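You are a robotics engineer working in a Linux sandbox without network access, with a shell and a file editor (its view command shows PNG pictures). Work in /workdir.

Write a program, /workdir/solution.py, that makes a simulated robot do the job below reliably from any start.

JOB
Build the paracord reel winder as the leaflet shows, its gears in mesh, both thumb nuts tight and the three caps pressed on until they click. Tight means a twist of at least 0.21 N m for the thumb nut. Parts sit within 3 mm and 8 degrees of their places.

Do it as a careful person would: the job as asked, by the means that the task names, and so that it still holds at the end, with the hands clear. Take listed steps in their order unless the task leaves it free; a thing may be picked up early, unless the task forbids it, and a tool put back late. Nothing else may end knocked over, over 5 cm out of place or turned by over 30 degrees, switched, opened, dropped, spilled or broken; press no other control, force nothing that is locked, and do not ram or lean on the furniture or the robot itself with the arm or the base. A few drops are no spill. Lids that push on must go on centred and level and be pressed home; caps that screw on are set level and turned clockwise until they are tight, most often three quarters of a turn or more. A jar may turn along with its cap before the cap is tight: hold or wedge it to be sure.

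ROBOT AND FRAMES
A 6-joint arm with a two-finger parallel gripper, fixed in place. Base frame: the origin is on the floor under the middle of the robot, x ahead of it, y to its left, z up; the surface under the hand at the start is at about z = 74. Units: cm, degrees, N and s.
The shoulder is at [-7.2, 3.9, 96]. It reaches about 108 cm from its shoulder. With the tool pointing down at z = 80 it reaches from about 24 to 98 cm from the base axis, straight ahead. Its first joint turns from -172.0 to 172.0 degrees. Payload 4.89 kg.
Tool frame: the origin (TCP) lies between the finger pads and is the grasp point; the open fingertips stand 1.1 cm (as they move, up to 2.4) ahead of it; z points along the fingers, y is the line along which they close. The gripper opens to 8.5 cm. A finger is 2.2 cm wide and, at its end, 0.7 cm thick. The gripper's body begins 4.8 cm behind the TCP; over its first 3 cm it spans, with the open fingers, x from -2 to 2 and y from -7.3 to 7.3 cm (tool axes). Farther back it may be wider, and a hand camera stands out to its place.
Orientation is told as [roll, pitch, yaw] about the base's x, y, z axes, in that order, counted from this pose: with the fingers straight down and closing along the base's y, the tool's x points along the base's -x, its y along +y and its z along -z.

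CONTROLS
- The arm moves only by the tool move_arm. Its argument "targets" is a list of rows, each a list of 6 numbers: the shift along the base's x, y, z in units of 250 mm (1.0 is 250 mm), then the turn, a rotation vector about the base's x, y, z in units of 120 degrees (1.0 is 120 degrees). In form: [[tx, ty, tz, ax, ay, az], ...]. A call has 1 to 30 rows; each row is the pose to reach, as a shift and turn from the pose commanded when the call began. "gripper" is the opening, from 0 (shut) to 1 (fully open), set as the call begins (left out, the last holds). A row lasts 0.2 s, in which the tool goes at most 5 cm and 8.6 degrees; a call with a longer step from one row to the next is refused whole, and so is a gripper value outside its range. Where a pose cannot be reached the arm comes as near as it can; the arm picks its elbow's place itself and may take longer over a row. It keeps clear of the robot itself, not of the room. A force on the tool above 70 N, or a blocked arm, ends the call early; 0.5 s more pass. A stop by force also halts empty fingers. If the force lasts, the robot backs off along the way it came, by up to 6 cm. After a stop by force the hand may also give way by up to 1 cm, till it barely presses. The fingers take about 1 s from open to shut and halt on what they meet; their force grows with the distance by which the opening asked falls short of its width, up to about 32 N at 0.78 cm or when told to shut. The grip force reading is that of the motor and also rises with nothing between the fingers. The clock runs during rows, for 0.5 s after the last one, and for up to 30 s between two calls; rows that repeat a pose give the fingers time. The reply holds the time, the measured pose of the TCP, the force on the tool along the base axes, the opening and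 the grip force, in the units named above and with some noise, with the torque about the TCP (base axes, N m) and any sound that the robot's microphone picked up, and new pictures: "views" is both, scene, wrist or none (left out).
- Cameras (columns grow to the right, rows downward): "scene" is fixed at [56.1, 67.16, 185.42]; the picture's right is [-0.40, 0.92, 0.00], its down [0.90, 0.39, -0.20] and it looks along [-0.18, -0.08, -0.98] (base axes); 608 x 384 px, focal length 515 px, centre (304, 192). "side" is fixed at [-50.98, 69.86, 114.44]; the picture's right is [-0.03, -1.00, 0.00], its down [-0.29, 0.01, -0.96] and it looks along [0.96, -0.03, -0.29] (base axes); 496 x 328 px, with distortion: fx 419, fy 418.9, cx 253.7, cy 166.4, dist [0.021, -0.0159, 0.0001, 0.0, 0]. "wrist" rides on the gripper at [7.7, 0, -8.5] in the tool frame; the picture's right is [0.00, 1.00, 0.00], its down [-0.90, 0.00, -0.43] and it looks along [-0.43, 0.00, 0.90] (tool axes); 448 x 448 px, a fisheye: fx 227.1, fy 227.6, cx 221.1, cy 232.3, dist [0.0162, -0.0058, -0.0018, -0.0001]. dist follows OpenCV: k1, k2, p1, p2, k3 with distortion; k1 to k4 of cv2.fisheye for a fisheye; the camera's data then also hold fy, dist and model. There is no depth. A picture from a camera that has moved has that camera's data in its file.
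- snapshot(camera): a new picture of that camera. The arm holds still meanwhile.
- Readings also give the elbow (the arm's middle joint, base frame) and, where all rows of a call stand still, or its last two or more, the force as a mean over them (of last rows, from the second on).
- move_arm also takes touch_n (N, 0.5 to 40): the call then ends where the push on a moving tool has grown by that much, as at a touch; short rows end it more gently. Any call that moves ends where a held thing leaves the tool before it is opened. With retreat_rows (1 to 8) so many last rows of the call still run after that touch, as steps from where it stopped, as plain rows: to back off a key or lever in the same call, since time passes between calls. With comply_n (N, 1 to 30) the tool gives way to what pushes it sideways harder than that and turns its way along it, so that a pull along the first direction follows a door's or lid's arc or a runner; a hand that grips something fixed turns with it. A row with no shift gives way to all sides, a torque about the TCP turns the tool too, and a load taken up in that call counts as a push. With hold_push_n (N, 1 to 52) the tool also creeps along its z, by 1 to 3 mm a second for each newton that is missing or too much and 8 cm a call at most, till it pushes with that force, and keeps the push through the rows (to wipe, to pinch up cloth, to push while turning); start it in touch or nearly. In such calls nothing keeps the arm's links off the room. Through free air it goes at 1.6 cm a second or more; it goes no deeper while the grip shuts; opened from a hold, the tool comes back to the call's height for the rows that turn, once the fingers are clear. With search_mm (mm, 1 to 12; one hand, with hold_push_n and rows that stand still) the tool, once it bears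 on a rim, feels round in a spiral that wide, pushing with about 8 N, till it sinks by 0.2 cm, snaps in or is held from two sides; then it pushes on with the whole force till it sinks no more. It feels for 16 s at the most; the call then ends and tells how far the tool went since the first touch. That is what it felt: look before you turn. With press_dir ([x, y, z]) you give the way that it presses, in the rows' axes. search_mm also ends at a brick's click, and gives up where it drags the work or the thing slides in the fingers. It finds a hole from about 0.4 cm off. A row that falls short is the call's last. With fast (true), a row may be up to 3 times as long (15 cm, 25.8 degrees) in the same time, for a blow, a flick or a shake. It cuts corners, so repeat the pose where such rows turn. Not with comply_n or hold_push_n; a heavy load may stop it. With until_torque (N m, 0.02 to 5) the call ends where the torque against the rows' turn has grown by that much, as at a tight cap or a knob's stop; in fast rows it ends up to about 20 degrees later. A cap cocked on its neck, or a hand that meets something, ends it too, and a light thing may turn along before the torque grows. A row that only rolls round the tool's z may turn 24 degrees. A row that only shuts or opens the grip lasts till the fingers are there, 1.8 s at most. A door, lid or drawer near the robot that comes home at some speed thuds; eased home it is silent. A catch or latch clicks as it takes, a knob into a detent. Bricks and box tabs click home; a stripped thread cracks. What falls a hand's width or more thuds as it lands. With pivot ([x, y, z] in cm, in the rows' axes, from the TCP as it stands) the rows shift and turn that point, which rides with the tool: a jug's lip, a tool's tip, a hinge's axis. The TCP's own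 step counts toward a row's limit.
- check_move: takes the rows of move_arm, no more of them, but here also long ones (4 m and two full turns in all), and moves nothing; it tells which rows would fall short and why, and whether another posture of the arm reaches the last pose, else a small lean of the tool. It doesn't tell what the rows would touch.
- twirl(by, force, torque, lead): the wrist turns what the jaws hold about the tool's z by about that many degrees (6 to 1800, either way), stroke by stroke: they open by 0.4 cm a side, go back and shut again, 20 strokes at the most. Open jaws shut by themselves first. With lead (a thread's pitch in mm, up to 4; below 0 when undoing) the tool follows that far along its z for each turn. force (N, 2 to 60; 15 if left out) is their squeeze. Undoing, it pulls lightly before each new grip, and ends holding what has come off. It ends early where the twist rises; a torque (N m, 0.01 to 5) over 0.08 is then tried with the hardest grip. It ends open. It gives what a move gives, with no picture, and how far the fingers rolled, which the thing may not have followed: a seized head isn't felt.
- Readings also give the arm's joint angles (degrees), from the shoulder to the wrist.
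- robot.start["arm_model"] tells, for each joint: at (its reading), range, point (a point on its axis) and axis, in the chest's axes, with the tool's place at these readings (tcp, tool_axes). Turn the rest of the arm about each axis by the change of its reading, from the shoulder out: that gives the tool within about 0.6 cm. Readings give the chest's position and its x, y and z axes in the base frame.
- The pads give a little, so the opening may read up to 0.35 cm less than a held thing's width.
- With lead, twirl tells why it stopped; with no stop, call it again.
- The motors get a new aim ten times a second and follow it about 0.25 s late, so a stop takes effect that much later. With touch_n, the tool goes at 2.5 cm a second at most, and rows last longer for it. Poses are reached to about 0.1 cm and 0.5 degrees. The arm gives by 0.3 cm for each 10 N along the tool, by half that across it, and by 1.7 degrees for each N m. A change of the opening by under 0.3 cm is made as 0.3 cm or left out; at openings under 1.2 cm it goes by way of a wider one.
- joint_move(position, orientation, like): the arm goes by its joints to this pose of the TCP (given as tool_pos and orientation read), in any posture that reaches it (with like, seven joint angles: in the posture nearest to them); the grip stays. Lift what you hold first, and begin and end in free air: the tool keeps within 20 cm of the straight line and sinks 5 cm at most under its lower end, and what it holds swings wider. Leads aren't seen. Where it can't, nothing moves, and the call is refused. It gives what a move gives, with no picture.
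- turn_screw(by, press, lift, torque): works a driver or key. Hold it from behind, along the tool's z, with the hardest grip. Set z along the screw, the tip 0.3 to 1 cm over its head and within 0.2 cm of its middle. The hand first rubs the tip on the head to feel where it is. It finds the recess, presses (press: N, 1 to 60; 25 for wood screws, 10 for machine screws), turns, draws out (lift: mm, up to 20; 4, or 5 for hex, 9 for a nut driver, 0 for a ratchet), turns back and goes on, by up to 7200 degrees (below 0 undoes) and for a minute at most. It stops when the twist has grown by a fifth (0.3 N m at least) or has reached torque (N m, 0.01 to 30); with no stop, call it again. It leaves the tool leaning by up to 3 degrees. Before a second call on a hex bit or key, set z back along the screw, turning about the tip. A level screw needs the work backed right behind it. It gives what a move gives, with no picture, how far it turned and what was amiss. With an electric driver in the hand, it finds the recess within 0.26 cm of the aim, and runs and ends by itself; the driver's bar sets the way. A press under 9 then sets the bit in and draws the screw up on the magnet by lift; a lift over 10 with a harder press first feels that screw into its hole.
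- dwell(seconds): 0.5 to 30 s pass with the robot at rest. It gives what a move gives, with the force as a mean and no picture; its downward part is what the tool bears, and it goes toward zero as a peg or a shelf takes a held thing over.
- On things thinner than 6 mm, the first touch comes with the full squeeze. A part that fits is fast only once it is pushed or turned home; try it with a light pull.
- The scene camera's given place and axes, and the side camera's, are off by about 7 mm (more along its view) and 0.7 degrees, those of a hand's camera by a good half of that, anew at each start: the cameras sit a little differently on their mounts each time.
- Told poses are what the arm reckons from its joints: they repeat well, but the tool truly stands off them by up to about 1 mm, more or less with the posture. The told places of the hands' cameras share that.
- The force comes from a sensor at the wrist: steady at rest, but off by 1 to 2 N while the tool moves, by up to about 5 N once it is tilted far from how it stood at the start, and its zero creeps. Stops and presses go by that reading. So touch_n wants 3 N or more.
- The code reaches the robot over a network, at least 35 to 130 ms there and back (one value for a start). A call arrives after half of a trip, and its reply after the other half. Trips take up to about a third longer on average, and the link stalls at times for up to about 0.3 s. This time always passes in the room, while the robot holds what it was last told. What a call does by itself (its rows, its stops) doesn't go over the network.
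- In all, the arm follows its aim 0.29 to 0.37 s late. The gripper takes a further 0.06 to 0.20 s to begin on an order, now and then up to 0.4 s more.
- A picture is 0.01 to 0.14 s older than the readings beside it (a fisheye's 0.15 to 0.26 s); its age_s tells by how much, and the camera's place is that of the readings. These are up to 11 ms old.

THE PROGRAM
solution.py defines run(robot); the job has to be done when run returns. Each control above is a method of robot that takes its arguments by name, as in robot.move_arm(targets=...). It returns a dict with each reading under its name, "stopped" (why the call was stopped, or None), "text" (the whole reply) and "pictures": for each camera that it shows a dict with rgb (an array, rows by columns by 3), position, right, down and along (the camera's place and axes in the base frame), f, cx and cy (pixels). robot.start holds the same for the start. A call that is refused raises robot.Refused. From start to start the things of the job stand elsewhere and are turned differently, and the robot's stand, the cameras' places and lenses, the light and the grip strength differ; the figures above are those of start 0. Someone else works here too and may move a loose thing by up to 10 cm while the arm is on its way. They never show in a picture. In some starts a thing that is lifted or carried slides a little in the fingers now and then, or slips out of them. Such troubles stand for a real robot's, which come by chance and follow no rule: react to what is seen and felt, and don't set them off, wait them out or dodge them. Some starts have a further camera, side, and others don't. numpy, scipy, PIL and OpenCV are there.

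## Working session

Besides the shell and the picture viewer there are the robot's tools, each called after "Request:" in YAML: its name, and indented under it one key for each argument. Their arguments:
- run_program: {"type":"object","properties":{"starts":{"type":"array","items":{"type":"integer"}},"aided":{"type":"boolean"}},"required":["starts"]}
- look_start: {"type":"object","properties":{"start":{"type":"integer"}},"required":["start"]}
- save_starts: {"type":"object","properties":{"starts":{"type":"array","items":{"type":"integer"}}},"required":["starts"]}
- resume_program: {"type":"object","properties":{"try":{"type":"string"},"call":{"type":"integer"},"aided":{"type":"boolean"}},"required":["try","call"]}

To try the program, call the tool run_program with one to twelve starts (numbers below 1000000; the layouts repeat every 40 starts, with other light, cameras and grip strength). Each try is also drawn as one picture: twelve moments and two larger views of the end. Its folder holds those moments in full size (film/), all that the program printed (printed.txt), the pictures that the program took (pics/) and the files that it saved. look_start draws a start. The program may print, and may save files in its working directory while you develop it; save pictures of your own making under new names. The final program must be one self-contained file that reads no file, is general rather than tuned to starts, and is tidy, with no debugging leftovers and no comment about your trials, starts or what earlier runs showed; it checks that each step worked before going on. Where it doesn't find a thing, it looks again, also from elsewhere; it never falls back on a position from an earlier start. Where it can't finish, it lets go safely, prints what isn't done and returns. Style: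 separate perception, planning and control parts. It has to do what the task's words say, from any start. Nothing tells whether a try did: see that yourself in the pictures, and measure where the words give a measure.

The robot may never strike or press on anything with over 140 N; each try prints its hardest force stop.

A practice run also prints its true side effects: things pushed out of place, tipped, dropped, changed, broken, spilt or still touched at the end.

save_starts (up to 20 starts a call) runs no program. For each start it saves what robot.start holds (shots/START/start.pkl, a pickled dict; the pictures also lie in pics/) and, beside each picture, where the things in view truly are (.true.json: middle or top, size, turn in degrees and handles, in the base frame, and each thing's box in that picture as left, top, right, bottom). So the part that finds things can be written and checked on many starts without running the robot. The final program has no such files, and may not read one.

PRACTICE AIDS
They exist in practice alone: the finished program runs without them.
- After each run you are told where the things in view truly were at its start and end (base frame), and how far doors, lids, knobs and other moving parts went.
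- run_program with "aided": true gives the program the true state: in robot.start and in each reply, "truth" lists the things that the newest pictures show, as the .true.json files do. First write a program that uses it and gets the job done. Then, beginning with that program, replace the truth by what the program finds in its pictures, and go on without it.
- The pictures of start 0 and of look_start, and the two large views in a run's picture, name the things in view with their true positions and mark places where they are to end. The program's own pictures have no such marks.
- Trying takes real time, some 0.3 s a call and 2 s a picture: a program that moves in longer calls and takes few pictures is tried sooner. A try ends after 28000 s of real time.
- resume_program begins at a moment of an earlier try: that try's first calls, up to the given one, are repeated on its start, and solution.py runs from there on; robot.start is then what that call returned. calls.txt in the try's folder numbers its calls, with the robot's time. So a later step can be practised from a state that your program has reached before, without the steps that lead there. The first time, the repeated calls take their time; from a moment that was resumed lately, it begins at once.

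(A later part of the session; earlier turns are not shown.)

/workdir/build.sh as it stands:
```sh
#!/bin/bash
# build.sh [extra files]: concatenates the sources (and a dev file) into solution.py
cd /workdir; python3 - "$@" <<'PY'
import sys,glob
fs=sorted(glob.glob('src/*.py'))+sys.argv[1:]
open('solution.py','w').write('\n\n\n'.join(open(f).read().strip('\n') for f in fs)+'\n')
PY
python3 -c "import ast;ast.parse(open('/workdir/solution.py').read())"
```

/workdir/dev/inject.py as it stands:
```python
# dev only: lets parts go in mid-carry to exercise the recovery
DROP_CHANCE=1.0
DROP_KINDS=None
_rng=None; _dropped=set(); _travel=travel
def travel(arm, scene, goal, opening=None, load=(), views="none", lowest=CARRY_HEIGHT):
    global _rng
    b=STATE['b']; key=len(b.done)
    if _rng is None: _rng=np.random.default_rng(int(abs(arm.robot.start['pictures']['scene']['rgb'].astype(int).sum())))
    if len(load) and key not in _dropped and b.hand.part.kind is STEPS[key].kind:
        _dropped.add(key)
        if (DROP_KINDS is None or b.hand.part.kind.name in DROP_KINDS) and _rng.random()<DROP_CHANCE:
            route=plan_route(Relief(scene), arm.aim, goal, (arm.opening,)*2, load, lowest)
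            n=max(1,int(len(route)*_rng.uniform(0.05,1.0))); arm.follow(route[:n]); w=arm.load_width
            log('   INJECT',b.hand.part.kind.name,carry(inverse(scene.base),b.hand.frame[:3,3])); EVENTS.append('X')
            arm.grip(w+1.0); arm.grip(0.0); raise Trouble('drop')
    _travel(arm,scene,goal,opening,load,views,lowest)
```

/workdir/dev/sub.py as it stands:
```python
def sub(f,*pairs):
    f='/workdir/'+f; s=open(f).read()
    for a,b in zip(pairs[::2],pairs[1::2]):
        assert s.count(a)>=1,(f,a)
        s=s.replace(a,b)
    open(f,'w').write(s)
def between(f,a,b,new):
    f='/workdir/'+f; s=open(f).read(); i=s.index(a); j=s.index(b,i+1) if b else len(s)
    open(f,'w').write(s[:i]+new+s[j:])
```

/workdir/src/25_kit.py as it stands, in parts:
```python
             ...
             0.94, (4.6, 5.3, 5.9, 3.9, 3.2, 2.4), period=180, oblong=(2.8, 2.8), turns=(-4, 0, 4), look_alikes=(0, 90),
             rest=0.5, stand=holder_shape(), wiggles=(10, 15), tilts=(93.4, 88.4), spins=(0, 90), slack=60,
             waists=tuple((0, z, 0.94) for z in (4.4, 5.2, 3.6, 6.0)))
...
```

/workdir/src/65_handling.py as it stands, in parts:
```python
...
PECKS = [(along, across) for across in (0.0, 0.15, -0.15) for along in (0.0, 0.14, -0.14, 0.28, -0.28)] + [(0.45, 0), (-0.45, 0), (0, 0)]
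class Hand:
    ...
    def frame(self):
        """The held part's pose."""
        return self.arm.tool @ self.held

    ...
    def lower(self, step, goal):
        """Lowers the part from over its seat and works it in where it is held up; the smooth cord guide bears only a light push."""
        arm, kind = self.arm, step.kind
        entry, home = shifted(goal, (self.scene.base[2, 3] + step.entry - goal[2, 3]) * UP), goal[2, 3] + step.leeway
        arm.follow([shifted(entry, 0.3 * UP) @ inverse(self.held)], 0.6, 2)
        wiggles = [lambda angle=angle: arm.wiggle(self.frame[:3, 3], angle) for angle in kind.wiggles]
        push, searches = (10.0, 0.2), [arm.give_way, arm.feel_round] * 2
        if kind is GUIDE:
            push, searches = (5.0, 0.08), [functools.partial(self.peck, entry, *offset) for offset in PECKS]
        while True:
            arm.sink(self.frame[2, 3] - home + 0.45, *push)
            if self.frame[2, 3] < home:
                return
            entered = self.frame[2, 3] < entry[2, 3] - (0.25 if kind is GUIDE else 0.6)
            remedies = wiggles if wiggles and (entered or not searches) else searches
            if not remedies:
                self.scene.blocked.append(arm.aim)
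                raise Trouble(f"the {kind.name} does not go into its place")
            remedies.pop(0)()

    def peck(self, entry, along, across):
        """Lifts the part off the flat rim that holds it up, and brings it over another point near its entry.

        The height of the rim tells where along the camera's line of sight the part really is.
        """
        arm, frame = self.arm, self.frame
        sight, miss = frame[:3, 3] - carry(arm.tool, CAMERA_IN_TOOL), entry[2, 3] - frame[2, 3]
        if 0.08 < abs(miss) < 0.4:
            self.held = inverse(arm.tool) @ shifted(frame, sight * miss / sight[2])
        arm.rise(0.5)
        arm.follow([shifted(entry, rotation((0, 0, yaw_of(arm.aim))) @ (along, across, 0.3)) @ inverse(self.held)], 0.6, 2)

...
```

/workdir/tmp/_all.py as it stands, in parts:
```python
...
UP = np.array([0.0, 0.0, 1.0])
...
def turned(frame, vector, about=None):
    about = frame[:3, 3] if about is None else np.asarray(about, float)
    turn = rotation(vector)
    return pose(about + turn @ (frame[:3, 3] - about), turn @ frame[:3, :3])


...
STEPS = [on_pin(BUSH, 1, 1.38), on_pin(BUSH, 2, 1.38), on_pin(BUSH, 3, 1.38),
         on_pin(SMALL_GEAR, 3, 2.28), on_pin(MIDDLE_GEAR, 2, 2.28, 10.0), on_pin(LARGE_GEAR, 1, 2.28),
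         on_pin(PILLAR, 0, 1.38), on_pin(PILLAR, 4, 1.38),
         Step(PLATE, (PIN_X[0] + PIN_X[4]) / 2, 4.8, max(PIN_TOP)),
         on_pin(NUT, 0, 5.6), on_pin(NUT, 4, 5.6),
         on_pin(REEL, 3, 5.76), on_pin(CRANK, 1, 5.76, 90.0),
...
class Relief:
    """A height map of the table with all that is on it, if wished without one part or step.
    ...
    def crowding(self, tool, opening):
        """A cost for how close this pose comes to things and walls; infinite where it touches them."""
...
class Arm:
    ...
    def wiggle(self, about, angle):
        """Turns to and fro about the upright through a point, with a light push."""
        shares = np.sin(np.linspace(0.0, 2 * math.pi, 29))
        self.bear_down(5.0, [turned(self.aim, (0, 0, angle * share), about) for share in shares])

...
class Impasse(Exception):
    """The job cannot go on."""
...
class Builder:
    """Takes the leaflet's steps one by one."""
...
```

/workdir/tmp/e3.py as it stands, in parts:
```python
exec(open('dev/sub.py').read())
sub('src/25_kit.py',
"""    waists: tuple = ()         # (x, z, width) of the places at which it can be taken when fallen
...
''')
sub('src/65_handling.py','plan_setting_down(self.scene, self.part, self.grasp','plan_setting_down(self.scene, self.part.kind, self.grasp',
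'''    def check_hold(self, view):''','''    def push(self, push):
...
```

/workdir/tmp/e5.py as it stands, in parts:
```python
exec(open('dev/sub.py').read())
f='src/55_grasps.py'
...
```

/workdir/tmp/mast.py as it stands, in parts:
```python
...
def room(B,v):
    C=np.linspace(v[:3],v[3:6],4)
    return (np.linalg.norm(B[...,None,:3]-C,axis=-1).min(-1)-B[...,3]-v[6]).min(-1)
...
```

View /workdir/tmp/v1.png

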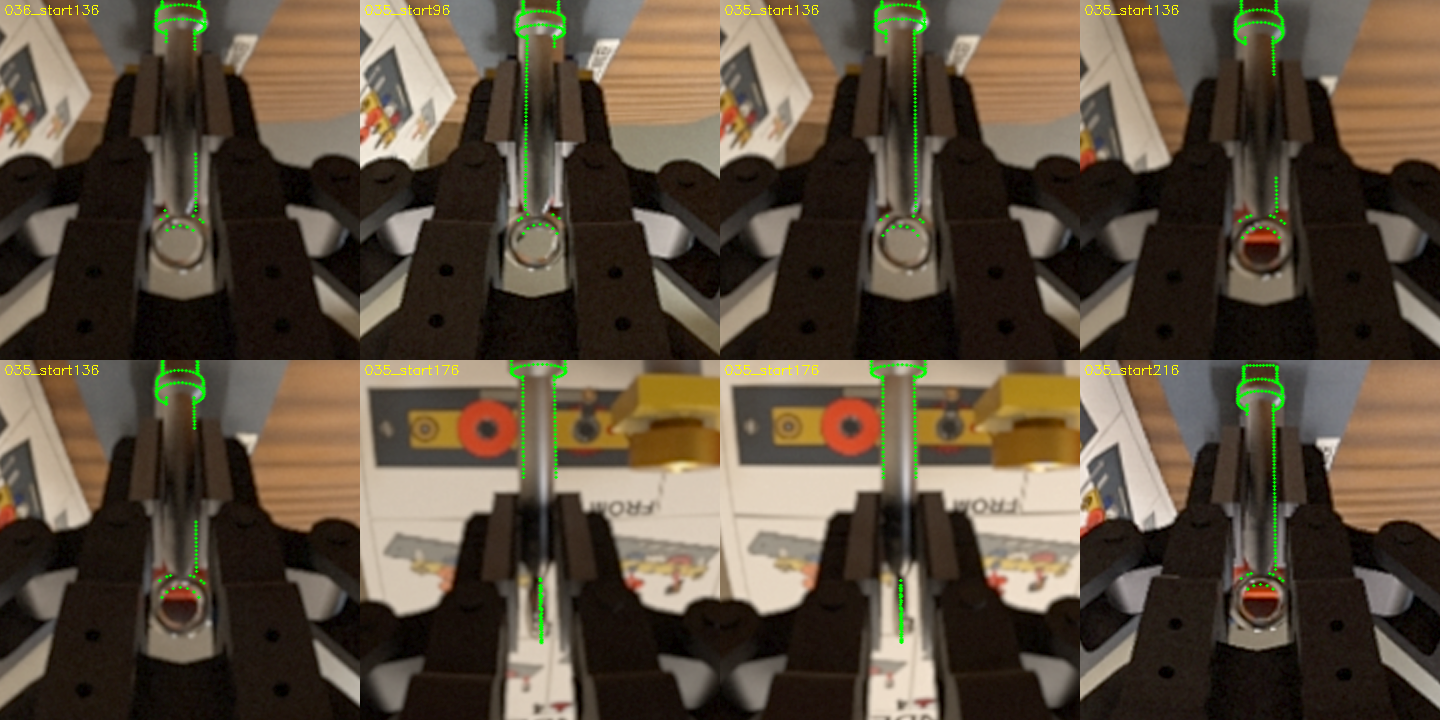

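```bash
cd /workdir && python3 - <<'EOF'
exec(open('dev/sub.py').read())
sub('src/65_handling.py',
'''        wiggles = [lambda angle=angle: arm.wiggle(self.frame[:3, 3], angle) for angle in kind.wiggles]
''','''        wiggles = [functools.partial(self.wiggle, angle) for angle in kind.wiggles]
''',
'''            push, searches = (5.0, 0.08), [functools.partial(self.peck, entry, *offset) for offset in PECKS]
''','''            push = 5.0, 0.08
            searches = [remedy for offset in PECKS for remedy in (wiggles[0], functools.partial(self.peck, entry, *offset))]
''',
'''    def peck(self, entry, along, across):
''','''    def wiggle(self, angle):
        """Turns the held part to and fro about its axis, less far where the hand has little room."""
        arm, relief, about = self.arm, Relief(self.scene), self.frame[:3, 3]
        while angle > 12 and max(relief.crowding(turned(arm.aim, side * angle * UP, about), arm.opening) for side in (-1, 1)) == math.inf:
            angle -= 4
        arm.wiggle(about, angle)

    def peck(self, entry, along, across):
''')
sub('src/25_kit.py','wiggles=(10, 15), tilts=(93.4','wiggles=(20, 10, 28), tilts=(93.4')
EOF
./build.sh dev/dbg.py tmp/resume.py
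```

```text
(no output)
```

Request:
resume_program:
  try: "035_start136"
  call: 411
  aided: true

```text
start 136: the program ran to its end; ended at 1167 s after 27 calls; force stops 0; side effects: none; picture: runs/037_start136/film.png
truly, at the start (base frame, cm): winder base middle [48.1, 58.7, 79.4], turned -41.0 degrees; shaft bush middle [16.3, 63.5, 74.4], turned 108.0 degrees; large gear middle [32.9, 55.7, 76.3], turned -172.0 degrees; shaft bush middle [33.6, 88.2, 74.4], turned -41.0 degrees; middle gear middle [24.9, 73.3, 75.2], turned -152.0 degrees; shaft bush middle [27.6, 62.0, 74.4], turned 142.0 degrees; small gear middle [6.5, 75.4, 76.3], turned 79.0 degrees; pillar middle [19.8, 82.5, 75.7], turned -80.0 degrees; pillar middle [40.7, 90.0, 75.7], turned -64.0 degrees; bridge plate middle [31.0, 43.2, 75.6], turned -39.0 degrees; crank middle [44.4, 48.7, 76.0], turned -53.0 degrees; winder reel middle [54.6, 36.2, 76.0], turned -33.0 degrees; cord guide middle [77.3, 39.0, 78.9], turned -68.0 degrees; shaft cap middle [44.5, 31.3, 74.7], turned -11.0 degrees; shaft cap middle [79.1, 51.2, 74.7], turned -40.0 degrees; shaft cap middle [43.8, 40.3, 74.7], turned 57.0 degrees
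truly, at the end (base frame, cm): winder base middle [48.1, 58.7, 79.4], turned -40.0 degrees; large gear middle [42.5, 63.5, 78.6], turned -130.0 degrees; middle gear middle [46.9, 59.7, 77.5], turned -151.0 degrees; small gear middle [50.4, 56.8, 78.6], turned 50.0 degrees; pillar middle [38.2, 67.1, 77.1], turned -80.0 degrees; bridge plate middle [46.7, 59.8, 79.2], turned -40.0 degrees; crank middle [41.4, 62.3, 81.8], turned 50.0 degrees; winder reel middle [50.4, 56.7, 81.8], turned -40.0 degrees; cord guide middle [58.3, 50.0, 78.8], turned 145.0 degrees; shaft cap middle [46.9, 59.7, 80.7], turned -11.0 degrees; shaft cap middle [50.3, 56.8, 84.7], turned -30.0 degrees; shaft cap middle [42.5, 63.5, 82.1], turned 57.0 degrees; thumb nut middle [38.2, 67.1, 80.3], turned -58.0 degrees; thumb nut middle [55.2, 52.6, 80.3], turned -70.0 degrees; winder leaflet middle [60.8, 70.0, 87.3], turned -45.0 degrees; plate rest middle [31.0, 43.2, 74.6], turned -39.0 degrees
grip 29.7 done 17 sim 1167 real 60 calls 27 peck
```

```bash
cd /workdir && grep "sink\|wiggle\|peck\|truth" runs/037_start136/log.txt | cut -c1-130; python3 dev/mkresume.py 035_start176 412 16 && ./build.sh dev/dbg.py tmp/resume.py
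```

```text
    truth-held [0.16 0.06 0.03] -74 [1.6, 1.9, 8.9] 93
    truth-held [0.02 0.01 0.17] 11 [1.6, 1.9, 8.9] 0
   sink (1.39,5.00,0.08) -> False t1125 #11 F1.4 w0.96 S foot[13.47  0.01  1.55] 
   wiggle ([58.36 49.87 75.59],20) -> None t1132 #12 F4.8 w0.96  foot[13.48  0.05  1.54] 
   wiggle  -> None t1132 #12 F4.8 w0.96  foot[13.48  0.05  1.54] 
   sink (1.27,5.00,0.08) -> False t1133 #13 F1.2 w0.96 S foot[13.49  0.04  1.54] 
   peck  -> None t1136 #15 F0.2 w0.96  foot[13.41 -0.03  1.67] 
   sink (1.40,5.00,0.08) -> False t1138 #16 F1.2 w0.96 S foot[13.42 -0.02  1.34] 
   wiggle ([58.3  49.88 75.37],20) -> None t1145 #17 F4.5 w0.99  foot[13.38  0.01  0.5 ] 
   wiggle  -> None t1145 #17 F4.5 w0.99  foot[13.38  0.01  0.5 ] 
   sink (0.23,5.00,0.08) -> True t1146 #18 F6.4 w0.99  foot[13.39  0.02  0.35] 
   sink (2.54,8.00,0.15) -> False t1162 #24 F1.2 w0.00 S 
414 aim_at ['cord guide'] 16
```

Request:
resume_program:
  try: "035_start176"
  call: 412
  aided: true

```text
start 176: the program ran to its end; ended at 1251 s after 43 calls; force stops 0; side effects: none; picture: runs/038_start176/film.png
truly, at the start (base frame, cm): winder base middle [48.1, 58.7, 79.4], turned -41.0 degrees; shaft bush middle [16.3, 63.5, 74.4], turned 108.0 degrees; large gear middle [32.9, 55.7, 76.3], turned -172.0 degrees; shaft bush middle [33.6, 88.2, 74.4], turned -41.0 degrees; middle gear middle [24.9, 73.3, 75.2], turned -152.0 degrees; shaft bush middle [27.6, 62.0, 74.4], turned 142.0 degrees; small gear middle [6.5, 75.4, 76.3], turned 79.0 degrees; pillar middle [19.8, 82.5, 75.7], turned -80.0 degrees; pillar middle [40.7, 90.0, 75.7], turned -64.0 degrees; bridge plate middle [31.0, 43.2, 75.6], turned -39.0 degrees; crank middle [44.4, 48.7, 76.0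], turned -53.0 degrees; winder reel middle [54.6, 36.2, 76.0], turned -33.0 degrees; cord guide middle [77.3, 39.0, 78.9], turned -68.0 degrees; shaft cap middle [44.5, 31.3, 74.7], turned -11.0 degrees; shaft cap middle [79.1, 51.2, 74.7], turned -40.0 degrees; shaft cap middle [43.8, 40.3, 74.7], turned 57.0 degrees
truly, at the end (base frame, cm): winder base middle [48.1, 58.8, 79.4], turned -41.0 degrees; shaft bush middle [46.9, 59.8, 75.8], turned 107.0 degrees; large gear middle [42.5, 63.6, 78.6], turned -130.0 degrees; shaft bush middle [50.4, 56.8, 75.8], turned -32.0 degrees; middle gear middle [46.9, 59.8, 77.5], turned -151.0 degrees; shaft bush middle [42.5, 63.6, 75.8], turned 142.0 degrees; small gear middle [50.4, 56.8, 78.6], turned 49.0 degrees; pillar middle [38.2, 67.2, 77.1], turned -81.0 degrees; pillar middle [55.3, 52.6, 77.1], turned -95.0 degrees; bridge plate middle [46.8, 60.0, 79.2], turned -41.0 degrees; crank middle [41.5, 62.3, 81.8], turned 50.0 degrees; winder reel middle [50.5, 56.8, 81.8], turned -41.0 degrees; cord guide middle [58.4, 50.0, 78.8], turned -43.0 degrees; shaft cap middle [42.5, 63.5, 82.1], turned -12.0 degrees; shaft cap middle [50.4, 56.8, 84.7], turned -51.0 degrees; shaft cap middle [46.9, 59.8, 80.7], turned 56.0 degrees
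grip 20.8 done 17 sim 1251 real 92 calls 43 cord guide has slid in fingers#7; set_down; cord88
```

```bash
cd /workdir && cut -c1-170 runs/038_start176/log.txt
```

```text
   plan_move  -> (cord guide[46.85 35.91 74.74]/88.3/t88,G[c2.3 lean-30 yaw-2 o2.9],R[c8.6 [58.24 49.99 74.41]/139.3],True)  
   aim_at  -> True t1123 #2 F0.0 w3.00  
    truth-held [ 0.18 -0.02 -0.03] -0 [1.6, 1.9, 8.9] 89
   fit_held  -> [ 4.69 -0.01  5.14]/-89.7/t122  
   take  -> None t1131 #6 F-0.8 w1.01  foot[ 14.08 -18.15   2.81] 
    truth-held [-0.09  0.03  0.1 ] 4 [1.6, 1.9, 8.9] 0
   fit_held  -> None  
  ! hover the cord guide has slid in the fingers #7
   sink (3.05,5.00,0.30) -> True t1150 #11 F1.4 w1.01  foot[ 15.07 -20.32   0.64] 
   set_down  -> None t1154 #13 F0.6 w1.99  
   get_free  -> None t1154 #13 F0.6 w1.99  
   find_fallen  -> (8.35,cord guide[46.19 33.21 74.84]/32.3/t93)  
   find_fallen  -> (31.27,cord guide[46.08 33.53 74.74]/119.0/t88)  
   find_propped  -> (23.36,cord guide[46.18 33.5  74.65]/75.5/t81)  
   recognise  -> (31.27,cord guide[46.08 33.53 74.74]/119.0/t88) t1192 #24 F0.0 w8.50  (34s)
   search (cord guide[46.22 33.52 74.63]/120.1/t84,cord guide@13.4) -> cord guide[46.08 33.53 74.74]/119.0/t88 t1192 #24 F0.0 w8.50  (36s)
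   plan_move  -> (cord guide[46.08 33.53 74.74]/119.0/t88,G[c2.3 lean-30 yaw29 o2.9],R[c8.6 [58.24 49.99 74.41]/139.3],True)  
   aim_at  -> True t1210 #26 F0.0 w2.93  
    truth-held [ 0.14  0.01 -0.03] -1 [1.6, 1.9, 8.9] 89
   fit_held  -> [4.66 0.03 5.15]/-90.5/t122  
   take  -> None t1218 #30 F-0.9 w1.01  foot[ 15.03 -20.38   2.74] 
    truth-held [-0.05 -0.02  0.08] -0 [1.6, 1.9, 8.9] 1
   fit_held  -> [4.82 0.04 4.89]/-90.5/t122  
   refit_base  -> [48.03 58.71 73.99]/-40.8  
   hover  -> [58.2  49.93 74.41]/139.2 t1226 #32 F0.0 w1.01  foot[13.43 -0.05  2.84] 
   sink (1.38,5.00,0.08) -> False t1232 #34 F5.1 w1.01 S foot[13.45 -0.06  0.53] 
   lower  -> None t1232 #34 F5.1 w1.01 S foot[13.45 -0.06  0.53] 
   sink (2.54,8.00,0.15) -> False t1245 #40 F1.1 w0.00 S 
   touch  -> -0.08 t1245 #40 F1.1 w0.00 S 
   seat_guide  -> None t1247 #41 F-0.3 w0.00  
   complete (cord guide@13.4) -> None t1247 #41 F-0.3 w0.00  (90s)
   withdraw  -> None t1251 #43 F0.0 w8.47  
```

```bash
cd /workdir && cat > tmp/first8.py <<'EOF'
_complete=Builder.complete
def _c(s,step):
    if STEPS.index(step)>=8: raise Impasse('enough')
    _complete(s,step)
Builder.complete=_c
EOF
./build.sh dev/dbg.py dev/inject.py tmp/first8.py
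```

```text
(no output)
```

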